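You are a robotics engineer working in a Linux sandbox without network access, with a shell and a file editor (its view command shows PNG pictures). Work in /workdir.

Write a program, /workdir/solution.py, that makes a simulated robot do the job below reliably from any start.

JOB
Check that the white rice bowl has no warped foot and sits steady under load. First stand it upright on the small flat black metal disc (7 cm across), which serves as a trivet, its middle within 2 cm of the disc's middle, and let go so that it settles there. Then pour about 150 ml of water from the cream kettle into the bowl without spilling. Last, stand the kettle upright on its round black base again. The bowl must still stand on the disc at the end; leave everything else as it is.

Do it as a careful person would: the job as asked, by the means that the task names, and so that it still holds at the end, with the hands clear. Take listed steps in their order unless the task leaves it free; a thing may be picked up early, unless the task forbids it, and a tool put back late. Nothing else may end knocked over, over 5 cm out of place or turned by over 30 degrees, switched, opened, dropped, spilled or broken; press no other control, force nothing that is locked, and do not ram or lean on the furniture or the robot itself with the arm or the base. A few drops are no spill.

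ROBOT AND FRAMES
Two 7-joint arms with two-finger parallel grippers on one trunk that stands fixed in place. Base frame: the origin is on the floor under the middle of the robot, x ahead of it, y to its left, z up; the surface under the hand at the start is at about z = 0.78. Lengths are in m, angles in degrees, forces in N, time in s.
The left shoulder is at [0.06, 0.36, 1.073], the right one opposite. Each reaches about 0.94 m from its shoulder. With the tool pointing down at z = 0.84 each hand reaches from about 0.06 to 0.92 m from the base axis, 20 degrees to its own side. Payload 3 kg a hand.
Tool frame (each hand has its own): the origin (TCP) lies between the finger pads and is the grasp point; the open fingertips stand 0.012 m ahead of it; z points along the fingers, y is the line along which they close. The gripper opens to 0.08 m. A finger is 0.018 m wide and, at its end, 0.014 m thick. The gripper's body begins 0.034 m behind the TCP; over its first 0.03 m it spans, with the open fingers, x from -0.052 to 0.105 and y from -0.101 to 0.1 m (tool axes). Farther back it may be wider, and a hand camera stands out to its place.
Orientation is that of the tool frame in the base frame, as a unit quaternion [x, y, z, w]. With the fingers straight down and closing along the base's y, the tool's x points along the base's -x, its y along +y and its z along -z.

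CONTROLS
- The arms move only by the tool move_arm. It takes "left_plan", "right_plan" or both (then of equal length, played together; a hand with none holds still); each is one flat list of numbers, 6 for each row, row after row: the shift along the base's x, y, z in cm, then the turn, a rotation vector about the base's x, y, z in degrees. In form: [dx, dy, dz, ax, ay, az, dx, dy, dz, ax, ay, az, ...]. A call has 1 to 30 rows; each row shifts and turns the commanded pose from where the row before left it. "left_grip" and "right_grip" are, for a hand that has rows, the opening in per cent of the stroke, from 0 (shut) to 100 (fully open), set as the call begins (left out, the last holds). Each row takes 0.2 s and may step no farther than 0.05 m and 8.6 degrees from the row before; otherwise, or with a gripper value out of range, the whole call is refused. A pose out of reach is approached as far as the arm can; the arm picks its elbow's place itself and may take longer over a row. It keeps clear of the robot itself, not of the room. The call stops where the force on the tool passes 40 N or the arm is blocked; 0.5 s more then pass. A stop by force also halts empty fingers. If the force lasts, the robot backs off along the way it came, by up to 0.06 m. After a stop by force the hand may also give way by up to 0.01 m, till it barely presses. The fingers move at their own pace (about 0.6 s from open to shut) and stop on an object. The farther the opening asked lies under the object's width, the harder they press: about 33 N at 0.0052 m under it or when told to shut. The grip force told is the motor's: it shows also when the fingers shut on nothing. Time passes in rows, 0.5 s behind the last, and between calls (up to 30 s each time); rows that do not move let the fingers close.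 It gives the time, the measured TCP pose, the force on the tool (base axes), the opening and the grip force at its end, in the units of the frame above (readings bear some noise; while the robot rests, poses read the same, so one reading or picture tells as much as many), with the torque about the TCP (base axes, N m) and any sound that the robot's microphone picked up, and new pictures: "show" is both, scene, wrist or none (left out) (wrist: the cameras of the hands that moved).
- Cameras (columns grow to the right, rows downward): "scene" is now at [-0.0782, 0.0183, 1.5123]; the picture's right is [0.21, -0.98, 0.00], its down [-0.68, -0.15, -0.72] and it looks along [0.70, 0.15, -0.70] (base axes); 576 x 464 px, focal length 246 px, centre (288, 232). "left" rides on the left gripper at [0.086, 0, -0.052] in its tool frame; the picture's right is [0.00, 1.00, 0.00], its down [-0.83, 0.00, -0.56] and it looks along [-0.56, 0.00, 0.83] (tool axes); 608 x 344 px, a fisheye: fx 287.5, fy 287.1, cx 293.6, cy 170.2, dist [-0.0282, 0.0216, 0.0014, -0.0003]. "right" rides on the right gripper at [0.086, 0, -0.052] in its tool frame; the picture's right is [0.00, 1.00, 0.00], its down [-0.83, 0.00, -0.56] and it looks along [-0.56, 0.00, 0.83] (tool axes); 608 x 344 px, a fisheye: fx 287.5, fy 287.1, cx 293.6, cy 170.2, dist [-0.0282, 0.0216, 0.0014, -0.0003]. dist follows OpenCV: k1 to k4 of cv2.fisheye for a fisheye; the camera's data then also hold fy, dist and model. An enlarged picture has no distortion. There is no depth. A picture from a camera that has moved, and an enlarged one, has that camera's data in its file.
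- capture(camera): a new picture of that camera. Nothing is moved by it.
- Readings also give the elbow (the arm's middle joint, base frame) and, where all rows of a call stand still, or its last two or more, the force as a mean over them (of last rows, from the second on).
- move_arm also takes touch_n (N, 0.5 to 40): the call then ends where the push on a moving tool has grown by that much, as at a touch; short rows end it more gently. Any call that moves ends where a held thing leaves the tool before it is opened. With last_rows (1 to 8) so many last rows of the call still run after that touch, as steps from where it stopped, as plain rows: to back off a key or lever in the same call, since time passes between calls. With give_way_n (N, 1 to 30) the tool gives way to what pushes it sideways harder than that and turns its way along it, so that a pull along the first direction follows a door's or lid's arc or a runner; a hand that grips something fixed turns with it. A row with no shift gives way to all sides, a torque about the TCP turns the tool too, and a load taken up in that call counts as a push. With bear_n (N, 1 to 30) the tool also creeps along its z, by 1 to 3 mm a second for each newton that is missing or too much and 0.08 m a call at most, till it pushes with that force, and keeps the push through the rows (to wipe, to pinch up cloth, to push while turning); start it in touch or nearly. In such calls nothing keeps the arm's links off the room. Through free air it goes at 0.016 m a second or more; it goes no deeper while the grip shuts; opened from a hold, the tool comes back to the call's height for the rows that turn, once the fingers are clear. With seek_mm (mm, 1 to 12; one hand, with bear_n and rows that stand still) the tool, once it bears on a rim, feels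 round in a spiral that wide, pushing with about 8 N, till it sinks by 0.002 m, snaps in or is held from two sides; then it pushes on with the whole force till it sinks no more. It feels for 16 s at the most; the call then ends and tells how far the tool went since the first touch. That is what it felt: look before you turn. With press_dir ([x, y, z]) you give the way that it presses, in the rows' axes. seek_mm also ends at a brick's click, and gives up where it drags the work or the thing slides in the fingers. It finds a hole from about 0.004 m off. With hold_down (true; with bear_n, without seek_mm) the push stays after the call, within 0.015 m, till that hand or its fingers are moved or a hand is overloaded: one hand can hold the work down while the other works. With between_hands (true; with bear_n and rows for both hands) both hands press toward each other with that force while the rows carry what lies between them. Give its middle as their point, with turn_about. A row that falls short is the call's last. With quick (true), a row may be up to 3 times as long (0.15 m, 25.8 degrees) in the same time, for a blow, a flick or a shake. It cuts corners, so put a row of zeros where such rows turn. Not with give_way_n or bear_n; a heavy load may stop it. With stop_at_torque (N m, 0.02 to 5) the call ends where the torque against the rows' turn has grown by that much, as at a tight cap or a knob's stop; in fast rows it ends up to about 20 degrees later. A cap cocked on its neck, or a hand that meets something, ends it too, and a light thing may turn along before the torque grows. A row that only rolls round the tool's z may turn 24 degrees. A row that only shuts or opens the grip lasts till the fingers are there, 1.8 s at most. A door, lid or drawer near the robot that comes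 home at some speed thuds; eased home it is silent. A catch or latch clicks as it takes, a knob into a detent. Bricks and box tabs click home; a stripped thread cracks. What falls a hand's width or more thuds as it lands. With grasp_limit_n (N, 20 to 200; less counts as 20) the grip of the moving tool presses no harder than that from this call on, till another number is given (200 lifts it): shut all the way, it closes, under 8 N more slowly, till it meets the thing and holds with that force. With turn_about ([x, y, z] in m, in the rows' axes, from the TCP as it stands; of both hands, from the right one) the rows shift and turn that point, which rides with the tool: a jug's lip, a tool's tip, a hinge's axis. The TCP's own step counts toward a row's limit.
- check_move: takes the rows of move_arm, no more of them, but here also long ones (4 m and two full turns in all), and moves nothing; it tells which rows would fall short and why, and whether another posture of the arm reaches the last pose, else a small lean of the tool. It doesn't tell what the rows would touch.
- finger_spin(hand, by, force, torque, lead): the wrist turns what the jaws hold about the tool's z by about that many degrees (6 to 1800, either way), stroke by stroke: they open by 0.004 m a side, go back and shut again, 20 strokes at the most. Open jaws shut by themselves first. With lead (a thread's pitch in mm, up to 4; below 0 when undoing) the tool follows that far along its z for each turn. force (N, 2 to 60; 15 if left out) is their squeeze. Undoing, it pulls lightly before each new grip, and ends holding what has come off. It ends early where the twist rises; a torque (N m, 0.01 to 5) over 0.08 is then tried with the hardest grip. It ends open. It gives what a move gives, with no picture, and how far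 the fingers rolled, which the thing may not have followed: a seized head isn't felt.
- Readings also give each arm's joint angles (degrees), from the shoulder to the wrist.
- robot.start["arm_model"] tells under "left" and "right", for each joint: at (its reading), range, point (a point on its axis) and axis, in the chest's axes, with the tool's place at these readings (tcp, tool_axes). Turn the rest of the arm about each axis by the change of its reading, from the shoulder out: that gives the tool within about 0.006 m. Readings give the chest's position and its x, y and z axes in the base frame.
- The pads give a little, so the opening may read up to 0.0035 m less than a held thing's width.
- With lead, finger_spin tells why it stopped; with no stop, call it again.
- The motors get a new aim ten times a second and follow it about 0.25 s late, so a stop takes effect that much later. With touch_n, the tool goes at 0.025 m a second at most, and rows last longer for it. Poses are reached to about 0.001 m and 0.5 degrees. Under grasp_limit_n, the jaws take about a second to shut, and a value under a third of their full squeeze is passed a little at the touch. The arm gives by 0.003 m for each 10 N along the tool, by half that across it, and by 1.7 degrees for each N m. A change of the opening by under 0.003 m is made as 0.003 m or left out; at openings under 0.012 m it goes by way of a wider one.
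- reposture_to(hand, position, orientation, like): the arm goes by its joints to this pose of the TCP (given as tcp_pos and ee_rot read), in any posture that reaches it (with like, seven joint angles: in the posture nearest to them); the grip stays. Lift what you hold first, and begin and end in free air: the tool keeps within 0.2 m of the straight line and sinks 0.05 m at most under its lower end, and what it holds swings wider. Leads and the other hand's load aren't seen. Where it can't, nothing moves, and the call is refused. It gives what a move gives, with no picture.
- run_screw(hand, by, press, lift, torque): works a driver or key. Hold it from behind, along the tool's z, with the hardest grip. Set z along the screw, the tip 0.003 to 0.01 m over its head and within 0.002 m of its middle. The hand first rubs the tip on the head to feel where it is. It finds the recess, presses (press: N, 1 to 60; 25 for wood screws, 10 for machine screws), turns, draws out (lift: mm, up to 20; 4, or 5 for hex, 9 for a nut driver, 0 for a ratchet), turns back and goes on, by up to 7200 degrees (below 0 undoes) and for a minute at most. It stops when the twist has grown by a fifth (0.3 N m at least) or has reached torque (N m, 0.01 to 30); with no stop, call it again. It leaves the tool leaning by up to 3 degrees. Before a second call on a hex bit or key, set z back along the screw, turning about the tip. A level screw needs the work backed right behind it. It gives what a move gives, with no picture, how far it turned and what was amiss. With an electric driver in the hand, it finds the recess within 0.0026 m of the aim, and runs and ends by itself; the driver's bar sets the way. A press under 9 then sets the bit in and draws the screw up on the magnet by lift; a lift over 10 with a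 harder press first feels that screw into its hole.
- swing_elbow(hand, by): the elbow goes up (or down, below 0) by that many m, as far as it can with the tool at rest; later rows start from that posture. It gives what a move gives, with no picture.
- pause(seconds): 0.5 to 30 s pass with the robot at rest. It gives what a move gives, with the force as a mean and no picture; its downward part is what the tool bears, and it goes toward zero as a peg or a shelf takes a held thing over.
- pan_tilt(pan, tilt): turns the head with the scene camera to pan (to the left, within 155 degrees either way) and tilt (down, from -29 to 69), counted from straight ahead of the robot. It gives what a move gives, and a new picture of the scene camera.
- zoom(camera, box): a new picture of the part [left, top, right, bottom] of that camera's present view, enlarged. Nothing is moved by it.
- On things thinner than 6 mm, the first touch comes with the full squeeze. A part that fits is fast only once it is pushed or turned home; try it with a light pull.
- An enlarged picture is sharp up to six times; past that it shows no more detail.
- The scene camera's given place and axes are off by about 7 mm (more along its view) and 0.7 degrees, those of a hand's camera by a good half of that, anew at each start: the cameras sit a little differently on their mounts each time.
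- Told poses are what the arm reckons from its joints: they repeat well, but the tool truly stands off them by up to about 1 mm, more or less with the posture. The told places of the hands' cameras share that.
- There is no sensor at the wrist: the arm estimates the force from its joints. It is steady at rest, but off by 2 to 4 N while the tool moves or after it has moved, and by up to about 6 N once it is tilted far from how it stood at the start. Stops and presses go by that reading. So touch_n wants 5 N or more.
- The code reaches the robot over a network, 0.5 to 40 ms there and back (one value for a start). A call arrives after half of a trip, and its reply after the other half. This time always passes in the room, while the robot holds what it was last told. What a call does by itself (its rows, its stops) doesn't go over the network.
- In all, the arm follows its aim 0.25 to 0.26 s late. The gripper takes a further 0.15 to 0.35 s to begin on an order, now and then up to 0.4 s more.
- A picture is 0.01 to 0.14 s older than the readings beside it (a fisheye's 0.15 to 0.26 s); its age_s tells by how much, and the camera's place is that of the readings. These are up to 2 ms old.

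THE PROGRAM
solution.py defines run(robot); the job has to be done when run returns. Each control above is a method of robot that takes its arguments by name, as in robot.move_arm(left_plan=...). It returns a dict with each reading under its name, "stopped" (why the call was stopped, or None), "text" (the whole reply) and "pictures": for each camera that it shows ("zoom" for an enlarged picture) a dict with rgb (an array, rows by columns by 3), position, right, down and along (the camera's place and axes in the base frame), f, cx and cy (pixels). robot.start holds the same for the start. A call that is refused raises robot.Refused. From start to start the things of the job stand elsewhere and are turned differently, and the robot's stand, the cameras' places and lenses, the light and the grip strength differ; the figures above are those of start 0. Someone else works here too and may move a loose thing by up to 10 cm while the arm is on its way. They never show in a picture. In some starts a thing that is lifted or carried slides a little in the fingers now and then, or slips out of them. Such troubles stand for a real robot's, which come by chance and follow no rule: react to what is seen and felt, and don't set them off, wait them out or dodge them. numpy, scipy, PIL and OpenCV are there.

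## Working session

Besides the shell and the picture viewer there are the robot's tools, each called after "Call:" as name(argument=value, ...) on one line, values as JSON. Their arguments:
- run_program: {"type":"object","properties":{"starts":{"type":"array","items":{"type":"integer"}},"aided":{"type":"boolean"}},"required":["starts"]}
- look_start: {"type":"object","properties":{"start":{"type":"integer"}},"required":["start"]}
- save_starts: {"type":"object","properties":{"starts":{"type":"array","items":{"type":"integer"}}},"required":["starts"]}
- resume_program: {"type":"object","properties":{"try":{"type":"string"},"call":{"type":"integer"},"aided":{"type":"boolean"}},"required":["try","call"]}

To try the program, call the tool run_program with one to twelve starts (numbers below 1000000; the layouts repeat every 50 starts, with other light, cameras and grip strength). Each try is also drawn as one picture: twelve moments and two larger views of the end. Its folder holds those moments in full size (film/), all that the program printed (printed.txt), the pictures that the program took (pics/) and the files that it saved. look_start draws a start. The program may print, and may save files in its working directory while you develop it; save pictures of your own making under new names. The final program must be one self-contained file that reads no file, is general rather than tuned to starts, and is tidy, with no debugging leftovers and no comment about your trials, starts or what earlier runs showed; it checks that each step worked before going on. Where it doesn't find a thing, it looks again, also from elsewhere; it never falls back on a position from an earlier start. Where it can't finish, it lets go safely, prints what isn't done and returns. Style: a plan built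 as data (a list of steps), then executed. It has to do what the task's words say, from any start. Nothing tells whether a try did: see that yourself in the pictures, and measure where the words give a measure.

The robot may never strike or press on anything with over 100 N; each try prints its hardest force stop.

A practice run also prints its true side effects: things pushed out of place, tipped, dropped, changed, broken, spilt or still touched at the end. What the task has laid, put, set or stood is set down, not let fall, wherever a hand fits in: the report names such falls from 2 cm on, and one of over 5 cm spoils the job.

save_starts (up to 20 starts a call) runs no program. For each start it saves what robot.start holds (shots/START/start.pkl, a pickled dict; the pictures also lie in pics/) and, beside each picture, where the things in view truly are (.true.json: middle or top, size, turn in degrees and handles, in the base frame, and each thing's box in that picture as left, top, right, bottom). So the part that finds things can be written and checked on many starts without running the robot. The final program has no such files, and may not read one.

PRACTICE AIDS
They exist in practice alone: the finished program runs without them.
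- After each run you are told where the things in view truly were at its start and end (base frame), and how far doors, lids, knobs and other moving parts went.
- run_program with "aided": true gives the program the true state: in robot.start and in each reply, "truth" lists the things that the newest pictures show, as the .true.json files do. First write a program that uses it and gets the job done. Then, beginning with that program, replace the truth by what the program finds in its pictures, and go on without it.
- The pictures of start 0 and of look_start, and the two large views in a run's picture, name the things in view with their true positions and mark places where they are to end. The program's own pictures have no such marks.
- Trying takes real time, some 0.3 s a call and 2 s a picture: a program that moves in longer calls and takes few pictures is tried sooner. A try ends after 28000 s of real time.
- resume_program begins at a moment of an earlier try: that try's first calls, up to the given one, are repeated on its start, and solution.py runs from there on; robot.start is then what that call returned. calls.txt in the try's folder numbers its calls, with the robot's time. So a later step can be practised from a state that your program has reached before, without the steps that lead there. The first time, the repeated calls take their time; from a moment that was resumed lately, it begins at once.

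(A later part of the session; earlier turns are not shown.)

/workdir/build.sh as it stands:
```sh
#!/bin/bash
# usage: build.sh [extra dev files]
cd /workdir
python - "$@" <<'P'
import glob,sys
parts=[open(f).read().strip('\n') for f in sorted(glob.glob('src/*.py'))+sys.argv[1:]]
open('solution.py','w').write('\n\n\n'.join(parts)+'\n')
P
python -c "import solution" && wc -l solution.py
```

```bash
cd /workdir; grep -H MOVED runs/*/printed.txt | cut -c1-150; grep -h "Could not" runs/0[34]*/printed.txt | sed 's/seat touch \[[-0-9.]*\]; //g' | sort | uniq -c | sort -rn | cut -c1-200
```

```text
runs/018_start50/printed.txt:MOVED mug [0.713, 0.386, 0.828] [0.851, 0.135, 0.828] call 6 t 18.1 [0.8  0.38]
runs/018_start50/printed.txt:MOVED mug [0.851, 0.135, 0.828] [0.713, 0.386, 0.828] call 6 t 18.1 [0.61 0.4 ]
runs/018_start50/printed.txt:MOVED mug [0.713, 0.386, 0.828] [0.846, 0.261, 0.828] call 6 t 18.1 [0.74 0.41]
runs/018_start50/printed.txt:MOVED mug [0.846, 0.261, 0.828] [0.851, 0.135, 0.828] call 7 t 20.2 [0.8  0.37]
runs/018_start50/printed.txt:MOVED mug [0.851, 0.135, 0.828] [0.713, 0.386, 0.828] call 7 t 20.2 [0.61 0.37]
runs/018_start50/printed.txt:MOVED mug [0.713, 0.386, 0.828] [0.846, 0.261, 0.828] call 7 t 20.2 [0.74 0.4 ]
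runs/018_start50/printed.txt:MOVED mug [0.846, 0.261, 0.828] [0.851, 0.135, 0.828] call 8 t 21.2 [0.8  0.37]
runs/018_start50/printed.txt:MOVED mug [0.851, 0.135, 0.828] [0.713, 0.386, 0.828] call 8 t 21.2 [0.61 0.37]
runs/018_start50/printed.txt:MOVED mug [0.713, 0.386, 0.828] [0.846, 0.261, 0.828] call 8 t 21.2 [0.74 0.4 ]
runs/018_start50/printed.txt:MOVED mug [0.846, 0.261, 0.828] [0.851, 0.135, 0.828] call 9 t 21.2 [0.8  0.37]
runs/018_start54/printed.txt:MOVED mug [0.713, 0.146, 0.828] [0.846, 0.021, 0.828] call 6 t 15.5 [0.39 0.88]
runs/018_start54/printed.txt:MOVED mug [0.846, 0.021, 0.828] [0.849, 0.145, 0.828] call 6 t 15.5 [0.4  0.96]
runs/018_start54/printed.txt:MOVED mug [0.849, 0.145, 0.828] [0.851, -0.105, 0.828] call 6 t 15.5 [0.42 0.81]
runs/018_start54/printed.txt:MOVED mug [0.851, -0.105, 0.828] [0.713, 0.146, 0.828] call 7 t 16.8 [0.26 0.9 ]
runs/018_start54/printed.txt:MOVED mug [0.713, 0.146, 0.828] [0.846, 0.021, 0.828] call 7 t 16.8 [0.37 0.88]
runs/018_start54/printed.txt:MOVED mug [0.846, 0.021, 0.828] [0.849, 0.145, 0.828] call 7 t 16.8 [0.38 0.96]
runs/018_start54/printed.txt:MOVED mug [0.849, 0.145, 0.828] [0.851, -0.105, 0.828] call 7 t 16.8 [0.4  0.81]
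runs/018_start54/printed.txt:MOVED mug [0.851, -0.105, 0.828] [0.713, 0.146, 0.828] call 8 t 17.8 [0.26 0.9 ]
runs/018_start54/printed.txt:MOVED mug [0.713, 0.146, 0.828] [0.846, 0.021, 0.828] call 8 t 17.8 [0.36 0.88]
runs/018_start54/printed.txt:MOVED mug [0.846, 0.021, 0.828] [0.849, 0.145, 0.828] call 8 t 17.8 [0.38 0.96]
runs/018_start54/printed.txt:MOVED mug [0.849, 0.145, 0.828] [0.851, -0.105, 0.828] call 8 t 17.8 [0.4  0.81]
runs/018_start54/printed.txt:MOVED mug [0.851, -0.105, 0.828] [0.713, 0.146, 0.828] call 9 t 17.8 [0.26 0.9 ]
runs/018_start54/printed.txt:MOVED mug [0.713, 0.146, 0.828] [0.846, 0.021, 0.828] call 9 t 17.8 [0.36 0.88]
runs/018_start54/printed.txt:MOVED mug [0.846, 0.021, 0.828] [0.849, 0.145, 0.828] call 9 t 17.8 [0.38 0.96]
runs/018_start54/printed.txt:MOVED mug [0.849, 0.145, 0.828] [0.851, -0.105, 0.828] call 9 t 17.8 [0.4  0.81]
runs/018_start54/printed.txt:MOVED mug [0.851, -0.105, 0.828] [0.713, 0.146, 0.828] call 10 t 19.0 [0.23 0.9 ]
runs/018_start54/printed.txt:MOVED mug [0.713, 0.146, 0.828] [0.846, 0.021, 0.828] call 10 t 19.0 [0.34 0.88]
runs/018_start54/printed.txt:MOVED mug [0.846, 0.021, 0.828] [0.849, 0.145, 0.828] call 10 t 19.0 [0.35 0.96]
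runs/018_start54/printed.txt:MOVED mug [0.849, 0.145, 0.828] [0.851, -0.105, 0.828] call 10 t 19.0 [0.38 0.81]
runs/018_start54/printed.txt:MOVED mug [0.851, -0.105, 0.828] [0.713, 0.146, 0.828] call 11 t 20.0 [0.23 0.9 ]
runs/018_start54/printed.txt:MOVED mug [0.713, 0.146, 0.828] [0.846, 0.021, 0.828] call 11 t 20.0 [0.34 0.88]
runs/018_start54/printed.txt:MOVED mug [0.846, 0.021, 0.828] [0.849, 0.145, 0.828] call 11 t 20.0 [0.35 0.96]
runs/018_start54/printed.txt:MOVED mug [0.849, 0.145, 0.828] [0.851, -0.105, 0.828] call 11 t 20.0 [0.38 0.81]
runs/018_start54/printed.txt:MOVED mug [0.851, -0.105, 0.828] [0.713, 0.146, 0.828] call 12 t 20.0 [0.23 0.9 ]
runs/018_start54/printed.txt:MOVED mug [0.713, 0.146, 0.828] [0.846, 0.021, 0.828] call 12 t 20.0 [0.34 0.88]
runs/018_start54/printed.txt:MOVED mug [0.846, 0.021, 0.828] [0.849, 0.145, 0.828] call 12 t 20.0 [0.35 0.96]
runs/018_start54/printed.txt:MOVED mug [0.849, 0.145, 0.828] [0.851, -0.105, 0.828] call 12 t 20.0 [0.38 0.81]
runs/018_start54/printed.txt:MOVED mug [0.851, -0.105, 0.828] [0.713, 0.146, 0.828] call 13 t 22.4 [0.21 0.9 ]
runs/018_start54/printed.txt:MOVED mug [0.713, 0.146, 0.828] [0.846, 0.021, 0.828] call 13 t 22.4 [0.33 0.88]
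runs/018_start54/printed.txt:MOVED mug [0.846, 0.021, 0.828] [0.849, 0.145, 0.828] call 13 t 22.4 [0.34 0.96]
runs/018_start54/printed.txt:MOVED mug [0.849, 0.145, 0.828] [0.851, -0.105, 0.828] call 13 t 22.4 [0.37 0.81]
runs/018_start54/printed.txt:MOVED mug [0.851, -0.105, 0.828] [0.713, 0.146, 0.828] call 14 t 25.3 [0.21 0.9 ]
runs/018_start54/printed.txt:MOVED mug [0.713, 0.146, 0.828] [0.846, 0.021, 0.828] call 14 t 25.3 [0.33 0.88]
runs/018_start54/printed.txt:MOVED mug [0.846, 0.021, 0.828] [0.849, 0.145, 0.828] call 14 t 25.3 [0.34 0.96]
runs/018_start54/printed.txt:MOVED mug [0.849, 0.145, 0.828] [0.851, -0.105, 0.828] call 14 t 25.3 [0.37 0.81]
runs/018_start54/printed.txt:MOVED mug [0.851, -0.105, 0.828] [0.713, 0.146, 0.828] call 15 t 26.4 [0.21 0.9 ]
runs/018_start54/printed.txt:MOVED mug [0.713, 0.146, 0.828] [0.846, 0.021, 0.828] call 15 t 26.4 [0.33 0.88]
runs/018_start54/printed.txt:MOVED mug [0.846, 0.021, 0.828] [0.849, 0.145, 0.828] call 15 t 26.4 [0.34 0.96]
runs/018_start54/printed.txt:MOVED mug [0.849, 0.145, 0.828] [0.851, -0.105, 0.828] call 15 t 26.4 [0.38 0.81]
runs/018_start54/printed.txt:MOVED mug [0.851, -0.105, 0.828] [0.846, 0.021, 0.828] call 36 t 67.0 [0.85 0.42]
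runs/018_start54/printed.txt:MOVED mug [0.846, 0.021, 0.828] [0.851, -0.105, 0.828] call 37 t 68.1 [0.94 0.33]
runs/018_start54/printed.txt:MOVED mug [0.851, -0.105, 0.828] [0.846, 0.021, 0.828] call 37 t 68.1 [0.85 0.42]
runs/018_start54/printed.txt:MOVED mug [0.846, 0.021, 0.828] [0.851, -0.105, 0.828] call 38 t 68.1 [0.94 0.33]
runs/018_start54/printed.txt:MOVED mug [0.851, -0.105, 0.828] [0.846, 0.021, 0.828] call 38 t 68.1 [0.85 0.42]
runs/018_start54/printed.txt:MOVED mug [0.846, 0.021, 0.828] [0.851, -0.105, 0.828] call 39 t 70.6 [0.94 0.3 ]
runs/018_start54/printed.txt:MOVED mug [0.851, -0.105, 0.828] [0.846, 0.021, 0.828] call 39 t 70.6 [0.85 0.4 ]
runs/018_start54/printed.txt:MOVED mug [0.846, 0.021, 0.828] [0.851, -0.105, 0.828] call 40 t 73.3 [0.94 0.3 ]
runs/018_start54/printed.txt:MOVED mug [0.851, -0.105, 0.828] [0.846, 0.021, 0.828] call 40 t 73.3 [0.85 0.4 ]
runs/018_start54/printed.txt:MOVED mug [0.846, 0.021, 0.828] [0.851, -0.105, 0.828] call 41 t 76.2 [0.94 0.3 ]
runs/018_start54/printed.txt:MOVED mug [0.851, -0.105, 0.828] [0.846, 0.021, 0.828] call 41 t 76.2 [0.85 0.4 ]
runs/018_start54/printed.txt:MOVED mug [0.846, 0.021, 0.828] [0.851, -0.105, 0.828] call 42 t 79.0 [0.94 0.3 ]
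runs/018_start54/printed.txt:MOVED mug [0.851, -0.105, 0.828] [0.846, 0.021, 0.828] call 42 t 79.0 [0.85 0.4 ]
runs/018_start54/printed.txt:MOVED mug [0.846, 0.021, 0.828] [0.851, -0.105, 0.828] call 43 t 80.9 [0.94 0.41]
runs/018_start54/printed.txt:MOVED mug [0.851, -0.105, 0.828] [0.846, 0.021, 0.828] call 50 t 95.2 [0.85 0.42]
runs/018_start54/printed.txt:MOVED mug [0.846, 0.021, 0.828] [0.851, -0.105, 0.828] call 51 t 96.2 [0.94 0.33]
runs/018_start54/printed.txt:MOVED mug [0.851, -0.105, 0.828] [0.846, 0.021, 0.828] call 51 t 96.2 [0.85 0.42]
runs/018_start54/printed.txt:MOVED mug [0.846, 0.021, 0.828] [0.851, -0.105, 0.828] call 52 t 96.2 [0.94 0.33]
runs/018_start54/printed.txt:MOVED mug [0.851, -0.105, 0.828] [0.846, 0.021, 0.828] call 52 t 96.2 [0.85 0.42]
runs/018_start54/printed.txt:MOVED mug [0.846, 0.021, 0.828] [0.851, -0.105, 0.828] call 53 t 98.8 [0.94 0.3 ]
runs/018_start54/printed.txt:MOVED mug [0.851, -0.105, 0.828] [0.846, 0.021, 0.828] call 53 t 98.8 [0.85 0.4 ]
runs/018_start54/printed.txt:MOVED mug [0.846, 0.021, 0.828] [0.851, -0.105, 0.828] call 54 t 101.5 [0.94 0.3 ]
runs/018_start54/printed.txt:MOVED mug [0.851, -0.105, 0.828] [0.846, 0.021, 0.828] call 54 t 101.5 [0.85 0.4 ]
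runs/018_start54/printed.txt:MOVED mug [0.846, 0.021, 0.828] [0.851, -0.105, 0.828] call 55 t 104.4 [0.94 0.3 ]
runs/018_start54/printed.txt:MOVED mug [0.851, -0.105, 0.828] [0.846, 0.021, 0.828] call 55 t 104.4 [0.85 0.41]
runs/018_start54/printed.txt:MOVED mug [0.846, 0.021, 0.828] [0.851, -0.105, 0.828] call 56 t 107.2 [0.94 0.3 ]
runs/018_start54/printed.txt:MOVED mug [0.851, -0.105, 0.828] [0.846, 0.021, 0.828] call 56 t 107.2 [0.85 0.41]
runs/018_start54/printed.txt:MOVED mug [0.846, 0.021, 0.828] [0.851, -0.105, 0.828] call 57 t 109.2 [0.94 0.42]
runs/018_start54/printed.txt:MOVED mug [0.851, -0.105, 0.828] [0.846, 0.021, 0.828] call 64 t 122.7 [0.85 0.43]
runs/018_start54/printed.txt:MOVED mug [0.846, 0.021, 0.828] [0.851, -0.105, 0.828] call 65 t 123.7 [0.94 0.33]
runs/018_start54/printed.txt:MOVED mug [0.851, -0.105, 0.828] [0.846, 0.021, 0.828] call 65 t 123.7 [0.85 0.43]
runs/018_start54/printed.txt:MOVED mug [0.846, 0.021, 0.828] [0.851, -0.105, 0.828] call 66 t 123.7 [0.94 0.33]
runs/018_start54/printed.txt:MOVED mug [0.851, -0.105, 0.828] [0.846, 0.021, 0.828] call 66 t 123.7 [0.85 0.43]
runs/018_start54/printed.txt:MOVED mug [0.846, 0.021, 0.828] [0.851, -0.105, 0.828] call 67 t 127.0 [0.94 0.3 ]
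runs/018_start54/printed.txt:MOVED mug [0.851, -0.105, 0.828] [0.846, 0.021, 0.828] call 67 t 127.0 [0.85 0.41]
runs/018_start54/printed.txt:MOVED mug [0.846, 0.021, 0.828] [0.851, -0.105, 0.828] call 68 t 129.8 [0.94 0.3 ]
runs/018_start54/printed.txt:MOVED mug [0.851, -0.105, 0.828] [0.846, 0.021, 0.828] call 68 t 129.8 [0.85 0.41]
runs/018_start54/printed.txt:MOVED mug [0.846, 0.021, 0.828] [0.851, -0.105, 0.828] call 69 t 132.7 [0.94 0.31]
runs/018_start54/printed.txt:MOVED mug [0.851, -0.105, 0.828] [0.846, 0.021, 0.828] call 69 t 132.7 [0.85 0.42]
runs/018_start54/printed.txt:MOVED mug [0.846, 0.021, 0.828] [0.851, -0.105, 0.828] call 70 t 135.4 [0.94 0.31]
runs/018_start54/printed.txt:MOVED mug [0.851, -0.105, 0.828] [0.846, 0.021, 0.828] call 70 t 135.4 [0.85 0.42]
runs/018_start54/printed.txt:MOVED mug [0.846, 0.021, 0.828] [0.851, -0.105, 0.828] call 71 t 137.3 [0.94 0.42]
runs/018_start54/printed.txt:MOVED mug [0.851, -0.105, 0.828] [0.846, 0.021, 0.828] call 77 t 159.1 [0.85 0.41]
runs/018_start54/printed.txt:MOVED mug [0.846, 0.021, 0.828] [0.851, -0.105, 0.828] call 78 t 160.2 [0.94 0.36]
runs/018_start54/printed.txt:MOVED mug [0.851, -0.105, 0.828] [0.846, 0.021, 0.828] call 78 t 160.2 [0.85 0.41]
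runs/018_start54/printed.txt:MOVED mug [0.846, 0.021, 0.828] [0.851, -0.105, 0.828] call 79 t 160.2 [0.94 0.36]
runs/018_start54/printed.txt:MOVED mug [0.851, -0.105, 0.828] [0.846, 0.021, 0.828] call 79 t 160.2 [0.85 0.41]
runs/018_start54/printed.txt:MOVED mug [0.846, 0.021, 0.828] [0.851, -0.105, 0.828] call 80 t 161.9 [0.94 0.26]
runs/018_start54/printed.txt:MOVED mug [0.851, -0.105, 0.828] [0.846, 0.021, 0.828] call 80 t 161.9 [0.85 0.34]
runs/018_start54/printed.txt:MOVED mug [0.846, 0.021, 0.828] [0.713, 0.146, 0.828] call 80 t 161.9 [0.71 0.4 ]
runs/018_start54/printed.txt:MOVED mug [0.713, 0.146, 0.828] [0.851, -0.105, 0.828] call 81 t 162.9 [0.94 0.26]
runs/018_start54/printed.txt:MOVED mug [0.851, -0.105, 0.828] [0.846, 0.021, 0.828] call 81 t 162.9 [0.85 0.34]
runs/018_start54/printed.txt:MOVED mug [0.846, 0.021, 0.828] [0.713, 0.146, 0.828] call 81 t 162.9 [0.71 0.4 ]
runs/018_start54/printed.txt:MOVED mug [0.713, 0.146, 0.828] [0.851, -0.105, 0.828] call 82 t 162.9 [0.94 0.26]
runs/018_start54/printed.txt:MOVED mug [0.851, -0.105, 0.828] [0.846, 0.021, 0.828] call 82 t 162.9 [0.85 0.34]
runs/018_start54/printed.txt:MOVED mug [0.846, 0.021, 0.828] [0.713, 0.146, 0.828] call 82 t 162.9 [0.71 0.4 ]
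runs/018_start54/printed.txt:MOVED mug [0.713, 0.146, 0.828] [0.851, -0.105, 0.828] call 83 t 166.5 [0.94 0.25]
runs/018_start54/printed.txt:MOVED mug [0.851, -0.105, 0.828] [0.846, 0.021, 0.828] call 83 t 166.5 [0.85 0.35]
runs/018_start54/printed.txt:MOVED mug [0.846, 0.021, 0.828] [0.713, 0.146, 0.828] call 83 t 166.5 [0.71 0.44]
runs/018_start54/printed.txt:MOVED mug [0.713, 0.146, 0.828] [0.851, -0.105, 0.828] call 84 t 170.6 [0.94 0.25]
runs/018_start54/printed.txt:MOVED mug [0.851, -0.105, 0.828] [0.846, 0.021, 0.828] call 84 t 170.6 [0.85 0.35]
runs/018_start54/printed.txt:MOVED mug [0.846, 0.021, 0.828] [0.713, 0.146, 0.828] call 84 t 170.6 [0.71 0.44]
runs/018_start54/printed.txt:MOVED mug [0.713, 0.146, 0.828] [0.851, -0.105, 0.828] call 85 t 173.0 [0.94 0.25]
runs/018_start54/printed.txt:MOVED mug [0.851, -0.105, 0.828] [0.846, 0.021, 0.828] call 85 t 173.0 [0.85 0.35]
runs/018_start54/printed.txt:MOVED mug [0.846, 0.021, 0.828] [0.713, 0.146, 0.828] call 85 t 173.0 [0.71 0.44]
runs/018_start54/printed.txt:MOVED mug [0.713, 0.146, 0.828] [0.851, -0.105, 0.828] call 86 t 174.5 [0.94 0.25]
runs/018_start54/printed.txt:MOVED mug [0.851, -0.105, 0.828] [0.846, 0.021, 0.828] call 86 t 174.5 [0.85 0.35]
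runs/018_start54/printed.txt:MOVED mug [0.846, 0.021, 0.828] [0.713, 0.146, 0.828] call 86 t 174.5 [0.71 0.44]
runs/018_start54/printed.txt:MOVED mug [0.713, 0.146, 0.828] [0.851, -0.105, 0.828] call 87 t 176.4 [0.94 0.26]
runs/018_start54/printed.txt:MOVED mug [0.851, -0.105, 0.828] [0.846, 0.021, 0.828] call 87 t 176.4 [0.85 0.36]
runs/018_start54/printed.txt:MOVED mug [0.846, 0.021, 0.828] [0.851, -0.105, 0.828] call 88 t 177.9 [0.94 0.26]
runs/018_start54/printed.txt:MOVED mug [0.851, -0.105, 0.828] [0.846, 0.021, 0.828] call 88 t 177.9 [0.85 0.35]
runs/018_start54/printed.txt:MOVED mug [0.846, 0.021, 0.828] [0.851, -0.105, 0.828] call 89 t 178.9 [0.94 0.26]
runs/018_start54/printed.txt:MOVED mug [0.851, -0.105, 0.828] [0.846, 0.021, 0.828] call 89 t 178.9 [0.85 0.36]
runs/018_start54/printed.txt:MOVED mug [0.846, 0.021, 0.828] [0.851, -0.105, 0.828] call 90 t 178.9 [0.94 0.26]
runs/018_start54/printed.txt:MOVED mug [0.851, -0.105, 0.828] [0.846, 0.021, 0.828] call 90 t 178.9 [0.85 0.36]
runs/018_start54/printed.txt:MOVED mug [0.846, 0.021, 0.828] [0.851, -0.105, 0.828] call 91 t 180.7 [0.94 0.28]
runs/018_start54/printed.txt:MOVED mug [0.851, -0.105, 0.828] [0.846, 0.021, 0.828] call 91 t 180.7 [0.85 0.37]
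runs/018_start54/printed.txt:MOVED mug [0.846, 0.021, 0.828] [0.851, -0.105, 0.828] call 92 t 181.8 [0.94 0.31]
runs/018_start54/printed.txt:MOVED mug [0.851, -0.105, 0.828] [0.846, 0.021, 0.828] call 92 t 181.8 [0.85 0.38]
runs/018_start54/printed.txt:MOVED mug [0.846, 0.021, 0.828] [0.851, -0.105, 0.828] call 348 t 533.0 [0.94 0.26]
runs/018_start54/printed.txt:MOVED mug [0.851, -0.105, 0.828] [0.846, 0.021, 0.828] call 348 t 533.0 [0.85 0.35]
runs/018_start54/printed.txt:MOVED mug [0.846, 0.021, 0.828] [0.851, -0.105, 0.828] call 349 t 534.1 [0.94 0.26]
runs/018_start54/printed.txt:MOVED mug [0.851, -0.105, 0.828] [0.846, 0.021, 0.828] call 349 t 534.1 [0.85 0.35]
runs/018_start54/printed.txt:MOVED mug [0.846, 0.021, 0.828] [0.851, -0.105, 0.828] call 350 t 534.1 [0.94 0.26]
runs/018_start54/printed.txt:MOVED mug [0.851, -0.105, 0.828] [0.846, 0.021, 0.828] call 350 t 534.1 [0.85 0.35]
runs/018_start54/printed.txt:MOVED mug [0.846, 0.021, 0.828] [0.851, -0.105, 0.828] call 351 t 537.1 [0.94 0.25]
runs/018_start54/printed.txt:MOVED mug [0.851, -0.105, 0.828] [0.846, 0.021, 0.828] call 351 t 537.1 [0.85 0.35]
runs/018_start54/printed.txt:MOVED mug [0.846, 0.021, 0.828] [0.851, -0.105, 0.828] call 352 t 538.6 [0.94 0.25]
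runs/018_start54/printed.txt:MOVED mug [0.851, -0.105, 0.828] [0.846, 0.021, 0.828] call 352 t 538.6 [0.85 0.35]
runs/018_start54/printed.txt:MOVED mug [0.846, 0.021, 0.828] [0.851, -0.105, 0.828] call 353 t 539.7 [0.94 0.25]
runs/018_start54/printed.txt:MOVED mug [0.851, -0.105, 0.828] [0.846, 0.021, 0.828] call 353 t 539.7 [0.85 0.35]
runs/018_start54/printed.txt:MOVED mug [0.846, 0.021, 0.828] [0.851, -0.105, 0.828] call 354 t 539.7 [0.94 0.25]
runs/018_start54/printed.txt:MOVED mug [0.851, -0.105, 0.828] [0.846, 0.021, 0.828] call 354 t 539.7 [0.85 0.35]
runs/018_start54/printed.txt:MOVED mug [0.846, 0.021, 0.828] [0.851, -0.105, 0.828] call 355 t 542.6 [0.94 0.25]
runs/018_start54/printed.txt:MOVED mug [0.851, -0.105, 0.828] [0.846, 0.021, 0.828] call 355 t 542.6 [0.85 0.35]
runs/018_start54/printed.txt:MOVED mug [0.846, 0.021, 0.828] [0.851, -0.105, 0.828] call 356 t 544.7 [0.94 0.26]
runs/018_start54/printed.txt:MOVED mug [0.851, -0.105, 0.828] [0.846, 0.021, 0.828] call 356 t 544.7 [0.85 0.34]
runs/018_start54/printed.txt:MOVED mug [0.846, 0.021, 0.828] [0.713, 0.146, 0.828] call 356 t 544.7 [0.71 0.4 ]
runs/018_start54/printed.txt:MOVED mug [0.713, 0.146, 0.828] [0.851, -0.105, 0.828] call 357 t 545.7 [0.94 0.26]
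runs/018_start54/printed.txt:MOVED mug [0.851, -0.105, 0.828] [0.846, 0.021, 0.828] call 357 t 545.7 [0.85 0.34]
runs/018_start54/printed.txt:MOVED mug [0.846, 0.021, 0.828] [0.713, 0.146, 0.828] call 357 t 545.7 [0.71 0.4 ]
runs/018_start54/printed.txt:MOVED mug [0.713, 0.146, 0.828] [0.851, -0.105, 0.828] call 358 t 545.7 [0.94 0.26]
runs/018_start54/printed.txt:MOVED mug [0.851, -0.105, 0.828] [0.846, 0.021, 0.828] call 358 t 545.7 [0.85 0.34]
runs/018_start54/printed.txt:MOVED mug [0.846, 0.021, 0.828] [0.713, 0.146, 0.828] call 358 t 545.7 [0.71 0.4 ]
runs/020_start54/printed.txt:MOVED rice bowl [0.555, 0.112, 0.812] [0.378, -0.148, 0.828] call <function Spy.__getattr__.<locals>.call at 0x7fe01fd0fd
runs/020_start54/printed.txt:MOVED kettle [0.79, -0.369, 0.894] [0.764, -0.319, 0.894] call <function Spy.__getattr__.<locals>.call at 0x7fe01fd0fd80>
runs/022_start107/printed.txt:MOVED burner cap [0.495, 0.332, 0.788] [0.49, 0.338, 0.788] call 19 t 34.6 [0.08 1.  ]
runs/022_start115/printed.txt:MOVED burner cap [0.42, 0.013, 0.788] [0.414, 0.02, 0.789] call 19 t 31.7 [0.08 0.74]
runs/022_start119/printed.txt:MOVED rice bowl [0.526, 0.304, 0.812] [0.547, 0.36, 0.812] call 10 t 17.7 [0.15 1.02]
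runs/022_start138/printed.txt:MOVED rice bowl [0.426, 0.221, 0.812] [0.371, 0.182, 0.812] call 10 t 19.5 [0.58 0.07]
runs/030_start121/printed.txt:MOVED rice bowl [0.413, -0.145, 0.828] [0.338, -0.172, 0.819] call 228 t 466.9 [0.83 0.39]
runs/030_start121/printed.txt:MOVED burner cap [0.419, -0.148, 0.788] [0.401, -0.159, 0.788] call 228 t 466.9 [0.84 0.35]
runs/030_start125/printed.txt:MOVED rice bowl [0.655, -0.087, 0.812] [0.658, -0.028, 0.812] call 13 t 20.2 [0.8  0.09]
runs/033_start121/printed.txt:MOVED rice bowl [0.638, -0.031, 0.812] [0.69, -0.056, 0.812] call 13 t 19.6 [0.83 0.14]
runs/035_start112/printed.txt:MOVED rice bowl [0.571, 0.076, 0.812] [0.619, 0.035, 0.812] call 13 t 22.0 [0.11 0.78]
runs/035_start112/printed.txt:MOVED rice bowl [0.619, 0.035, 0.812] [0.639, 0.017, 0.812] call 14 t 22.9 [0.13 0.78]
runs/035_start117/printed.txt:MOVED rice bowl [0.572, 0.234, 0.812] [0.569, 0.173, 0.812] call 13 t 19.7 [0.07 0.87]
runs/035_start117/printed.txt:MOVED rice bowl [0.569, 0.173, 0.812] [0.567, 0.134, 0.812] call 14 t 20.6 [0.08 0.84]
runs/036_start129/printed.txt:MOVED rice bowl [0.684, 0.088, 0.812] [0.744, 0.086, 0.812] call 13 t 20.3 [0.12 0.88]
runs/036_start129/printed.txt:MOVED rice bowl [0.744, 0.086, 0.812] [0.757, 0.085, 0.812] call 14 t 21.2 [0.13 0.88]
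runs/036_start132/printed.txt:MOVED rice bowl [0.552, 0.025, 0.812] [0.624, 0.03, 0.812] call 15 t 20.7 [0.74 0.15]
runs/036_start132/printed.txt:MOVED rice bowl [0.624, 0.03, 0.812] [0.63, 0.031, 0.812] call 16 t 21.6 [0.74 0.16]
runs/036_start135/printed.txt:MOVED rice bowl [0.506, 0.062, 0.812] [0.467, 0.123, 0.812] call 13 t 20.0 [0.13 0.81]
runs/036_start135/printed.txt:MOVED rice bowl [0.467, 0.123, 0.812] [0.454, 0.142, 0.812] call 14 t 20.9 [0.15 0.82]
runs/036_start138/printed.txt:MOVED rice bowl [0.426, 0.221, 0.812] [0.501, 0.245, 0.812] call 13 t 21.0 [0.57 0.16]
runs/036_start139/printed.txt:MOVED rice bowl [0.682, 0.033, 0.812] [0.739, 0.05, 0.812] call 13 t 20.2 [0.14 0.85]
runs/047_start137/printed.txt:MOVED rice bowl [0.392, -0.092, 0.812] [0.428, -0.034, 0.812] call 41 t 61.4 [0.73 0.09]
runs/048_start170/printed.txt:MOVED rice bowl [0.718, 0.13, 0.812] [0.67, 0.17, 0.812] call 14 t 22.3 [0.1 0.9]
runs/048_start170/printed.txt:MOVED rice bowl [0.67, 0.17, 0.812] [0.655, 0.183, 0.812] call 15 t 23.2 [0.11 0.91]
runs/048_start170/printed.txt:MOVED rice bowl [0.467, 0.318, 0.828] [0.471, 0.382, 0.823] call 131 t 245.9 [0.28 1.02]
     20 Could not find the things: the bowl, the disc or the kettle is not to be seen.
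     19 Could not turn the kettle's handle toward that hand: no free route for either arm.
     12 Could not pick up the bowl: the bowl is not where it should be.
      2 Could not stand the bowl on the disc: the bowl has slipped out of the fingers.
      2 Could not pour 150 ml into the bowl: injected.
      2 Could not lift the kettle: the kettle has slid in the hand.
      1 Could not turn the kettle's handle toward a hand: the kettle is not where it should be.
      1 Could not turn the kettle's handle toward a hand: the kettle does not turn on its base.
      1 Could not turn the kettle's handle toward a hand: the hand touched something on its way to the lid's knob.
      1 Could not turn the kettle's handle toward a hand: the fingers missed the lid's knob.
      1 Could not turn the kettle's handle toward a hand: the bowl has left its place on the disc.
      1 Could not turn the kettle's handle toward a hand: no free route for either arm.
      1 Could not stand the bowl on the disc: the right arm stopped: stopped in row 2 (right hand): the held thing left the tool; the commanded pose is now the measured one.
      1 Could not stand the bowl on the disc: the disc is not where it should be.
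      1 Could not stand the bowl on the disc: the bowl does not stand well on the disc.
      1 Could not pour 150 ml into the bowl: the kettle has slid in the hand.
      1 Could not pour 150 ml into the bowl: the inside of the bowl is hidden.
      1 Could not pour 150 ml into the bowl: the bowl is not where it should be.
      1 Could not pour 150 ml into the bowl: only 138 ml are in the bowl.
      1 Could not pour 150 ml into the bowl: only 136 ml are in the bowl.
      1 Could not look at the things again: the bowl, the disc or the kettle is not to be seen.
      1 Could not lift the kettle: the hand touched something on its way to the handle.
```

```bash
cd /workdir; ./build.sh; rm -rf src_v3; cp -r src src_v3; python dev/unused.py; awk 'length>120' solution.py; grep -n "truth\|pickle\|open(" solution.py; grep -n "#" solution.py | grep -v -- "-----" | cut -c1-170; md5sum solution.py
```

```text
1305 solution.py
unused {'_', '__init__'}
undefined set()
always {'job'}
24:SEAT = TABLE + 0.016                            # height of the kettle's foot on its base
25:KNOB_OUT, KNOB_HEIGHT = 0.013, 0.224            # from the middle of the kettle's foot
29:WEDGED = 9.5                                    # how far the upright kettle leans forward in the hand
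201:        self.low[[3, 5]] = np.radians([27, -5])     # short of a straight elbow and a straight wrist
296:KEEP_OUT = [block((0.98, -2, 0), (2, 2, 3)),                  # the wall behind the counter
297:            block((0.6, 0.49, 0), (2, 2, TABLE + 0.28)),      # the corner with the microwave
298:            post((-0.15, 0.0), 0.1, 2.0)]                     # the robot's own neck
438:        # The next round keeps each offset to where it moves the outline by a few widths.
446:# Each model is given about the middle of the thing's foot, the kettle's with its spout along x.
449:                 (0.0546, 0.0216, 180), (0.0585, 0.012, 272)]).T    # radius, depth under the rim, ml
498:# Each thing's model, the least match that counts, and the height and radius of a ball round it.
581:# Where, seen along x, a thing shows (1) or does not show (-1) a kind of colour.
736:# A route names the legs of an errand. It depends on a way: a hand and some free parameters,
737:# which are chosen by simulating the arm along the route.
740:CARRY_HEIGHT = 0.04                             # of the bowl's foot: it clears the disc even after a slide
759:    beside = over - 0.06 * R[..., 0]            # from here the camera sees the disc past the bowl
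854:DRY_DIP, LAST_DIP = 64, 106                     # the hand's dips between which the kettle pours
855:# Where to stop pouring for 150 ml: a pool looks smaller while it first fills, and larger while it is topped up.
866:        self.scene = SimpleNamespace()  # where the things were last seen
867:        self.hand = self.way = None     # the working hand, and its way with the bowl or the kettle
868:        self.trail = []                 # that hand's poses since it left its home pose
869:        self.load, self.mark = None, 0  # what it holds, and how long the trail was when it took that
870:        self.hang = None                # the pose of the held kettle in the tool frame
871:        self.tilts = []                 # the kettle's tilt at each pose of the trail
872:        self.handled = False            # whether the bowl has been lifted
873:        self.placed = False             # whether it stands well on the disc
874:        self.water = 0.0                # the ml in it
875:        self.seated = True              # whether the kettle stands well on its base
1263:PLAN = [  # what is to be done, how, and when it is still needed
b363d97cf3fa7bf9f04f5b7485395862  solution.py
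```

Call:
run_program(starts=[45,46,47,48,49])

```text
start 45: the program ran to its end; ended at 489 s after 276 calls; force stops 0; side effects: none; picture: runs/050_start45/film.png
truly, at the start (base frame, m): rice bowl middle [0.545, 0.036, 0.812], turned -126.0 degrees; burner cap middle [0.344, 0.268, 0.788], turned -35.0 degrees; kettle middle [0.79, -0.305, 0.894], turned -90.0 degrees; sponge middle [0.53, -0.3, 0.795]; urn tap lever middle [0.535, -0.56, 0.953], turned to 0.0 degrees (shut 0.0, open 60.0); kettle lid middle [0.791, -0.277, 0.995], turned to -0.0 degrees (shut 0.0, open 82.0); urn lid middle [0.691, -0.56, 1.187], turned -90.0 degrees; microwave power dial middle [0.59, 0.547, 0.974], turned to 180.0 degrees (shut 0.0, open 180.0); mug middle [0.713, 0.21, 0.828], turned -80.0 degrees; kettle switch middle [0.693, -0.329, 0.818], turned to -0.0 degrees (shut 0.0, open 14.0); urn heat dial middle [0.582, -0.5, 0.831], turned to 180.0 degrees (shut 180.0, open 0.0); mug middle [0.849, 0.209, 0.828], turned -92.0 degrees; microwave timer dial middle [0.59, 0.547, 0.877], turned to -0.0 degrees (shut 0.0, open 300.0); urn middle [0.665, -0.56, 0.975], turned -90.0 degrees
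truly, at the end (base frame, m): rice bowl middle [0.35, 0.271, 0.828], turned -130.0 degrees; burner cap middle [0.344, 0.268, 0.788], turned -35.0 degrees; kettle middle [0.772, -0.25, 0.894], turned 127.0 degrees; urn lid middle [0.691, -0.56, 1.187], turned -90.0 degrees; urn tap lever middle [0.535, -0.56, 0.953], turned to 0.0 degrees (shut 0.0, open 60.0); microwave power dial middle [0.59, 0.547, 0.974], turned to 180.0 degrees (shut 0.0, open 180.0)
truly, parts that move: urn tap lever turns from 0 (shut) to 60 (open) degrees: 0 at the start, 0 to 0 on the way, 0 at the end; kettle lid turns from 0 (shut) to 82 (open) degrees: -0 at the start, -0 to 2.8 on the way, -0 at the end; microwave power dial turns from 0 (shut) to 180 (open) degrees: 180 at the start, 180 to 180 on the way, 180 at the end; kettle switch turns from 0 (shut) to 14 (open) degrees: -0 at the start, -0 to -0 on the way, 0 at the end; urn heat dial turns from 180 (shut) to 0 (open) degrees: 180 at the start, 180 to 180 on the way, 180 at the end; microwave timer dial turns from 0 (shut) to 300 (open) degrees: -0 at the start, -0 to -0 on the way, -0 at the end; lunch box lid turns from 0 (shut) to 105 (open) degrees: -0 at the start, -0 to -0 on the way, -0 at the end; microwave door turns from 0 (shut) to 100 (open) degrees: 0 at the start, 0 to 0 on the way, 0 at the end
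Could not pick up the bowl: the bowl is not where it should be.
Could not turn the kettle's handle toward that hand: no arm has a free way.
Could not turn the kettle's handle toward that hand: no arm has a free way.
Could not turn the kettle's handle toward that hand: no arm has a free way.
Could not turn the kettle's handle toward that hand: no arm has a free way.
Could not turn the kettle's handle toward that hand: no arm has a free way.
Could not turn the kettle's handle toward that hand: no arm has a free way.
Could not turn the kettle's handle toward that hand: no arm has a free way.
Done: the bowl stands on the disc with about 144 ml, the kettle on its base.

start 46: the program ran to its end; ended at 266 s after 173 calls; force stops 0; side effects: none; picture: runs/050_start46/film.png
truly, at the start (base frame, m): rice bowl middle [0.478, 0.172, 0.812], turned 98.0 degrees; burner cap middle [0.518, 0.341, 0.788], turned 121.0 degrees; kettle middle [0.79, -0.139, 0.894], turned -90.0 degrees; kettle lid middle [0.791, -0.111, 0.995], turned to -0.0 degrees (shut 0.0, open 82.0); microwave power dial middle [0.59, 0.547, 0.974], turned to 180.0 degrees (shut 0.0, open 180.0); kettle switch middle [0.693, -0.163, 0.818], turned to -0.0 degrees (shut 0.0, open 14.0); sponge middle [0.53, -0.3, 0.795]; microwave timer dial middle [0.59, 0.547, 0.877], turned to -0.0 degrees (shut 0.0, open 300.0); kettle base middle [0.79, -0.108, 0.791], turned -90.0 degrees; mug middle [0.713, 0.376, 0.828], turned -80.0 degrees
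truly, at the end (base frame, m): rice bowl middle [0.527, 0.345, 0.828], turned 103.0 degrees; burner cap middle [0.518, 0.341, 0.788], turned 121.0 degrees; kettle middle [0.761, -0.108, 0.894], turned 177.0 degrees; urn lid middle [0.691, -0.56, 1.187], turned -90.0 degrees; urn tap lever middle [0.535, -0.56, 0.953], turned to 0.0 degrees (shut 0.0, open 60.0); microwave power dial middle [0.59, 0.547, 0.974], turned to 180.0 degrees (shut 0.0, open 180.0)
truly, parts that move: kettle lid turns from 0 (shut) to 82 (open) degrees: -0 at the start, -0 to 2.2 on the way, -0 at the end; microwave power dial turns from 0 (shut) to 180 (open) degrees: 180 at the start, 180 to 180 on the way, 180 at the end; kettle switch turns from 0 (shut) to 14 (open) degrees: -0 at the start, -0 to -0 on the way, 0 at the end; microwave timer dial turns from 0 (shut) to 300 (open) degrees: -0 at the start, -0 to -0 on the way, -0 at the end; urn tap lever turns from 0 (shut) to 60 (open) degrees: 0 at the start, 0 to 0 on the way, 0 at the end; lunch box lid turns from 0 (shut) to 105 (open) degrees: -0 at the start, -0 to -0 on the way, -0 at the end; tea table left drawer slides from 0 (shut) to 320 (open) mm: -0 at the start, -0 to -0 on the way, -0 at the end; urn heat dial turns from 180 (shut) to 0 (open) degrees: 180 at the start, 180 to 180 on the way, 180 at the end
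Done: the bowl stands on the disc with about 144 ml, the kettle on its base.

start 47: the program ran to its end; ended at 427 s after 283 calls; force stops 0; side effects: none; picture: runs/050_start47/film.png
truly, at the start (base frame, m): rice bowl middle [0.639, 0.076, 0.812], turned -165.0 degrees; burner cap middle [0.439, 0.242, 0.788], turned -53.0 degrees; kettle middle [0.84, -0.112, 0.894], turned -90.0 degrees; microwave power dial middle [0.64, 0.547, 0.974], turned to 180.0 degrees (shut 0.0, open 180.0); kettle lid middle [0.841, -0.084, 0.995], turned to -0.0 degrees (shut 0.0, open 82.0); microwave timer dial middle [0.64, 0.547, 0.877], turned to -0.0 degrees (shut 0.0, open 300.0); mug middle [0.763, 0.403, 0.828], turned -80.0 degrees; kettle switch middle [0.743, -0.136, 0.818], turned to -0.0 degrees (shut 0.0, open 14.0); sponge middle [0.58, -0.3, 0.795]; mug middle [0.896, 0.278, 0.828], turned -103.0 degrees; mug middle [0.899, 0.402, 0.828], turned -92.0 degrees
truly, at the end (base frame, m): rice bowl middle [0.443, 0.242, 0.828], turned -134.0 degrees; burner cap middle [0.439, 0.242, 0.788], turned -54.0 degrees; kettle middle [0.835, -0.057, 0.894], turned 129.0 degrees; urn tap lever middle [0.585, -0.56, 0.953], turned to 0.0 degrees (shut 0.0, open 60.0); urn lid middle [0.741, -0.56, 1.187], turned -90.0 degrees; microwave power dial middle [0.64, 0.547, 0.974], turned to 180.0 degrees (shut 0.0, open 180.0)
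truly, parts that move: microwave power dial turns from 0 (shut) to 180 (open) degrees: 180 at the start, 180 to 180 on the way, 180 at the end; kettle lid turns from 0 (shut) to 82 (open) degrees: -0 at the start, -0 to 2.7 on the way, -0 at the end; microwave timer dial turns from 0 (shut) to 300 (open) degrees: -0 at the start, -0 to -0 on the way, -0 at the end; kettle switch turns from 0 (shut) to 14 (open) degrees: -0 at the start, -0 to -0 on the way, 0 at the end; urn tap lever turns from 0 (shut) to 60 (open) degrees: 0 at the start, 0 to 0 on the way, 0 at the end; lunch box lid turns from 0 (shut) to 105 (open) degrees: -0 at the start, -0 to -0 on the way, -0 at the end; microwave door turns from 0 (shut) to 100 (open) degrees: 0 at the start, 0 to 0 on the way, 0 at the end
Done: the bowl stands on the disc with about 150 ml, the kettle on its base.

start 48: the program ran to its end; ended at 271 s after 168 calls; force stops 0; side effects: none; picture: runs/050_start48/film.png
truly, at the start (base frame, m): rice bowl middle [0.55, 0.125, 0.812], turned -105.0 degrees; burner cap middle [0.395, 0.449, 0.788], turned 162.0 degrees; kettle middle [0.757, -0.123, 0.894], turned -90.0 degrees; kettle lid middle [0.758, -0.095, 0.995], turned to -0.0 degrees (shut 0.0, open 82.0); kettle switch middle [0.66, -0.147, 0.818], turned to -0.0 degrees (shut 0.0, open 14.0); kettle base middle [0.757, -0.092, 0.791], turned -90.0 degrees; microwave power dial middle [0.59, 0.597, 0.974], turned to 180.0 degrees (shut 0.0, open 180.0); mug middle [0.68, 0.392, 0.828], turned -80.0 degrees; sponge middle [0.53, -0.25, 0.795]; microwave timer dial middle [0.59, 0.597, 0.877], turned to -0.0 degrees (shut 0.0, open 300.0); mug middle [0.818, 0.141, 0.828],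 turned -86.0 degrees; mug middle [0.813, 0.267, 0.828], turned -103.0 degrees; urn lid middle [0.691, -0.51, 1.187], turned -90.0 degrees; mug middle [0.816, 0.391, 0.828], turned -92.0 degrees
truly, at the end (base frame, m): rice bowl middle [0.398, 0.443, 0.828], turned -137.0 degrees; burner cap middle [0.395, 0.449, 0.788], turned 162.0 degrees; kettle middle [0.726, -0.09, 0.894], turned 174.0 degrees; urn lid middle [0.691, -0.51, 1.187], turned -90.0 degrees; urn tap lever middle [0.535, -0.51, 0.953], turned to 0.0 degrees (shut 0.0, open 60.0); microwave power dial middle [0.59, 0.597, 0.974], turned to 180.0 degrees (shut 0.0, open 180.0)
truly, parts that move: kettle lid turns from 0 (shut) to 82 (open) degrees: -0 at the start, -0 to 2.2 on the way, -0 at the end; kettle switch turns from 0 (shut) to 14 (open) degrees: -0 at the start, -0 to -0 on the way, 0 at the end; microwave power dial turns from 0 (shut) to 180 (open) degrees: 180 at the start, 180 to 180 on the way, 180 at the end; microwave timer dial turns from 0 (shut) to 300 (open) degrees: -0 at the start, -0 to -0 on the way, -0 at the end; urn tap lever turns from 0 (shut) to 60 (open) degrees: 0 at the start, 0 to 0 on the way, 0 at the end; lunch box lid turns from 0 (shut) to 105 (open) degrees: -0 at the start, -0 to -0 on the way, -0 at the end; tea table left drawer slides from 0 (shut) to 320 (open) mm: -0 at the start, -0 to -0 on the way, -0 at the end; microwave door turns from 0 (shut) to 100 (open) degrees: 0 at the start, 0 to 0 on the way, 0 at the end
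Done: the bowl stands on the disc with about 154 ml, the kettle on its base.

start 49: the program ran to its end; ended at 275 s after 174 calls; force stops 0; side effects: none; picture: runs/050_start49/film.png
truly, at the start (base frame, m): rice bowl middle [0.682, 0.271, 0.812], turned -171.0 degrees; burner cap middle [0.394, 0.157, 0.788], turned 154.0 degrees; kettle middle [0.84, -0.081, 0.894], turned -90.0 degrees; kettle lid middle [0.841, -0.053, 0.995], turned to -0.0 degrees (shut 0.0, open 82.0); kettle switch middle [0.743, -0.105, 0.818], turned to -0.0 degrees (shut 0.0, open 14.0); sponge middle [0.58, -0.25, 0.795]; microwave power dial middle [0.64, 0.597, 0.974], turned to 180.0 degrees (shut 0.0, open 180.0); kettle base middle [0.84, -0.05, 0.791], turned -90.0 degrees; urn lid middle [0.741, -0.51, 1.187], turned -90.0 degrees; microwave timer dial middle [0.64, 0.597, 0.877], turned to -0.0 degrees (shut 0.0, open 300.0); urn heat dial middle [0.632, -0.45, 0.831], turned to 180.0 degrees (shut 180.0, open 0.0); urn tap lever middle [0.585, -0.51, 0.953], turned to 0.0 degrees (shut 0.0, open 60.0); mug middle [0.763, 0.434, 0.828], turned -80.0 degrees; urn middle [0.715, -0.51, 0.975], turned -90.0 degrees
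truly, at the end (base frame, m): rice bowl middle [0.399, 0.156, 0.828], turned -144.0 degrees; burner cap middle [0.394, 0.157, 0.788], turned 154.0 degrees; kettle middle [0.809, -0.05, 0.894], turned -179.0 degrees; urn tap lever middle [0.585, -0.51, 0.953], turned to 0.0 degrees (shut 0.0, open 60.0); urn lid middle [0.741, -0.51, 1.187], turned -90.0 degrees; microwave power dial middle [0.64, 0.597, 0.974], turned to 180.0 degrees (shut 0.0, open 180.0)
truly, parts that move: kettle lid turns from 0 (shut) to 82 (open) degrees: -0 at the start, -0 to 2.6 on the way, -0 at the end; kettle switch turns from 0 (shut) to 14 (open) degrees: -0 at the start, -0 to -0 on the way, 0 at the end; microwave power dial turns from 0 (shut) to 180 (open) degrees: 180 at the start, 180 to 180 on the way, 180 at the end; microwave timer dial turns from 0 (shut) to 300 (open) degrees: -0 at the start, -0 to -0 on the way, -0 at the end; urn heat dial turns from 180 (shut) to 0 (open) degrees: 180 at the start, 180 to 180 on the way, 180 at the end; urn tap lever turns from 0 (shut) to 60 (open) degrees: 0 at the start, 0 to 0 on the way, 0 at the end
Done: the bowl stands on the disc with about 152 ml, the kettle on its base.
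```

```bash
cd /workdir; awk '{print $4}' runs/050_start45/calls.txt | uniq -c | awk '{printf "%s×%s ", $2,$1}'; echo; grep -n check_move runs/050_start45/calls.txt | tr '\n' ';'; ls runs/050_start45/pics | wc -l; ls runs/050_start45/pics | sed -n 1,200p | grep png | tr '\n' ' '
```

```text
move_arm×2 pan_tilt×1 zoom×3 check_move×4 move_arm×7 pan_tilt×1 zoom×3 check_move×4 move_arm×24 zoom×1 pan_tilt×1 zoom×2 check_move×10 pan_tilt×1 zoom×2 check_move×10 pan_tilt×1 zoom×2 check_move×10 pan_tilt×1 zoom×2 check_move×10 pan_tilt×1 zoom×2 check_move×10 pan_tilt×1 zoom×2 check_move×10 pan_tilt×1 zoom×2 check_move×12 pan_tilt×1 zoom×2 check_move×8 move_arm×35 pan_tilt×1 zoom×2 check_move×1 zoom×2 move_arm×15 zoom×1 move_arm×1 zoom×1 move_arm×1 zoom×1 move_arm×1 zoom×1 move_arm×1 zoom×1 move_arm×1 zoom×1 move_arm×1 zoom×1 move_arm×1 zoom×1 move_arm×1 zoom×1 move_arm×1 zoom×1 move_arm×1 zoom×1 move_arm×1 zoom×1 move_arm×1 zoom×1 move_arm×1 zoom×1 move_arm×1 zoom×1 move_arm×1 zoom×1 pause×1 zoom×1 move_arm×1 zoom×1 pause×1 zoom×1 pause×1 zoom×1 pause×1 zoom×1 pause×1 zoom×1 pause×1 zoom×1 move_arm×1 pause×1 move_arm×1 zoom×1 move_arm×2 zoom×1 move_arm×11 pan_tilt×1 zoom×2 
7:7 10.6 s check_move;8:8 10.9 s check_move;9:9 11.3 s check_move;10:10 11.8 s check_move;22:22 34.2 s check_move;23:23 34.6 s check_move;24:24 35.0 s check_move;25:25 35.4 s check_move;54:54 88.9 s check_move;55:55 93.8 s check_move;56:56 95.3 s check_move;57:57 95.8 s check_move;58:58 97.5 s check_move;59:59 98.0 s check_move;60:60 99.7 s check_move;61:61 100.2 s check_move;62:62 101.8 s check_move;63:63 102.3 s check_move;67:67 110.8 s check_move;68:68 116.2 s check_move;69:69 117.9 s check_move;70:70 118.5 s check_move;71:71 120.2 s check_move;72:72 120.8 s check_move;73:73 122.4 s check_move;74:74 123.0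 s check_move;75:75 124.8 s check_move;76:76 125.4 s check_move;80:80 134.1 s check_move;81:81 139.9 s check_move;82:82 141.5 s check_move;83:83 142.1 s check_move;84:84 143.8 s check_move;85:85 144.3 s check_move;86:86 145.9 s check_move;87:87 146.4 s check_move;88:88 148.0 s check_move;89:89 148.6 s check_move;93:93 157.3 s check_move;94:94 163.1 s check_move;95:95 164.8 s check_move;96:96 165.4 s check_move;97:97 167.2 s check_move;98:98 167.8 s check_move;99:99 169.5 s check_move;100:100 170.1 s check_move;101:101 171.8 s check_move;102:102 172.4 s check_move;106:106 181.1 s check_move;107:107 186.7 s check_move;108:108 188.2 s check_move;109:109 188.9 s check_move;110:110 190.5 s check_move;111:111 191.1 s check_move;112:112 192.8 s check_move;113:113 193.4 s check_move;114:114 195.0 s check_move;115:115 195.6 s check_move;119:119 203.7 s check_move;120:120 209.2 s check_move;121:121 210.9 s check_move;122:122 211.6 s check_move;123:123 213.3 s check_move;124:124 213.9 s check_move;125:125 215.4 s check_move;126:126 216.0 s check_move;127:127 217.7 s check_move;128:128 218.2 s check_move;132:132 226.7 s check_move;133:133 231.9 s check_move;134:134 237.8 s check_move;135:135 243.7 s check_move;136:136 245.4 s check_move;137:137 246.0 s check_move;138:138 247.8 s check_move;139:139 248.4 s check_move;140:140 250.0 s check_move;141:141 250.6 s check_move;142:142 252.3 s check_move;143:143 252.9 s check_move;147:147 261.4 s check_move;148:148 266.8 s check_move;149:149 268.4 s check_move;150:150 269.0 s check_move;151:151 270.6 s check_move;152:152 271.2 s check_move;153:153 272.9 s check_move;154:154 273.5 s check_move;193:193 359.5 s check_move;226
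000_left.png 000_right.png 000_scene.png 004_scene.png 005_zoom.png 006_zoom.png 007_zoom.png 015_right.png 017_right.png 022_scene.png 023_zoom.png 024_zoom.png 025_zoom.png 033_right.png 035_right.png 040_right.png 044_right.png 048_right.png 050_right.png 058_right.png 061_zoom.png 062_scene.png 063_zoom.png 064_zoom.png 078_scene.png 079_zoom.png 080_zoom.png 094_scene.png 095_zoom.png 096_zoom.png 109_scene.png 110_zoom.png 111_zoom.png 124_scene.png 125_zoom.png 126_zoom.png 138_scene.png 139_zoom.png 140_zoom.png 152_scene.png 153_zoom.png 154_zoom.png 169_scene.png 170_zoom.png 171_zoom.png 182_right.png 184_right.png 191_right.png 193_right.png 200_right.png 203_right.png 209_right.png 212_right.png 218_right.png 221_scene.png 222_zoom.png 223_zoom.png 225_zoom.png 226_zoom.png 229_left.png 231_left.png 237_left.png 241_left.png 242_left.png 243_left.png 244_zoom.png 245_left.png 246_zoom.png 247_left.png 248_zoom.png 249_left.png 250_zoom.png 251_left.png 252_zoom.png 253_left.png 254_zoom.png 255_left.png 256_zoom.png 257_left.png 258_zoom.png 259_left.png 261_zoom.png 262_left.png 263_zoom.png 264_left.png 265_zoom.png 266_left.png 267_zoom.png 268_left.png 269_zoom.png 270_left.png 271_zoom.png 272_left.png 273_zoom.png 274_left.png 275_zoom.png 277_zoom.png 278_left.png 279_zoom.png 281_zoom.png 
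```

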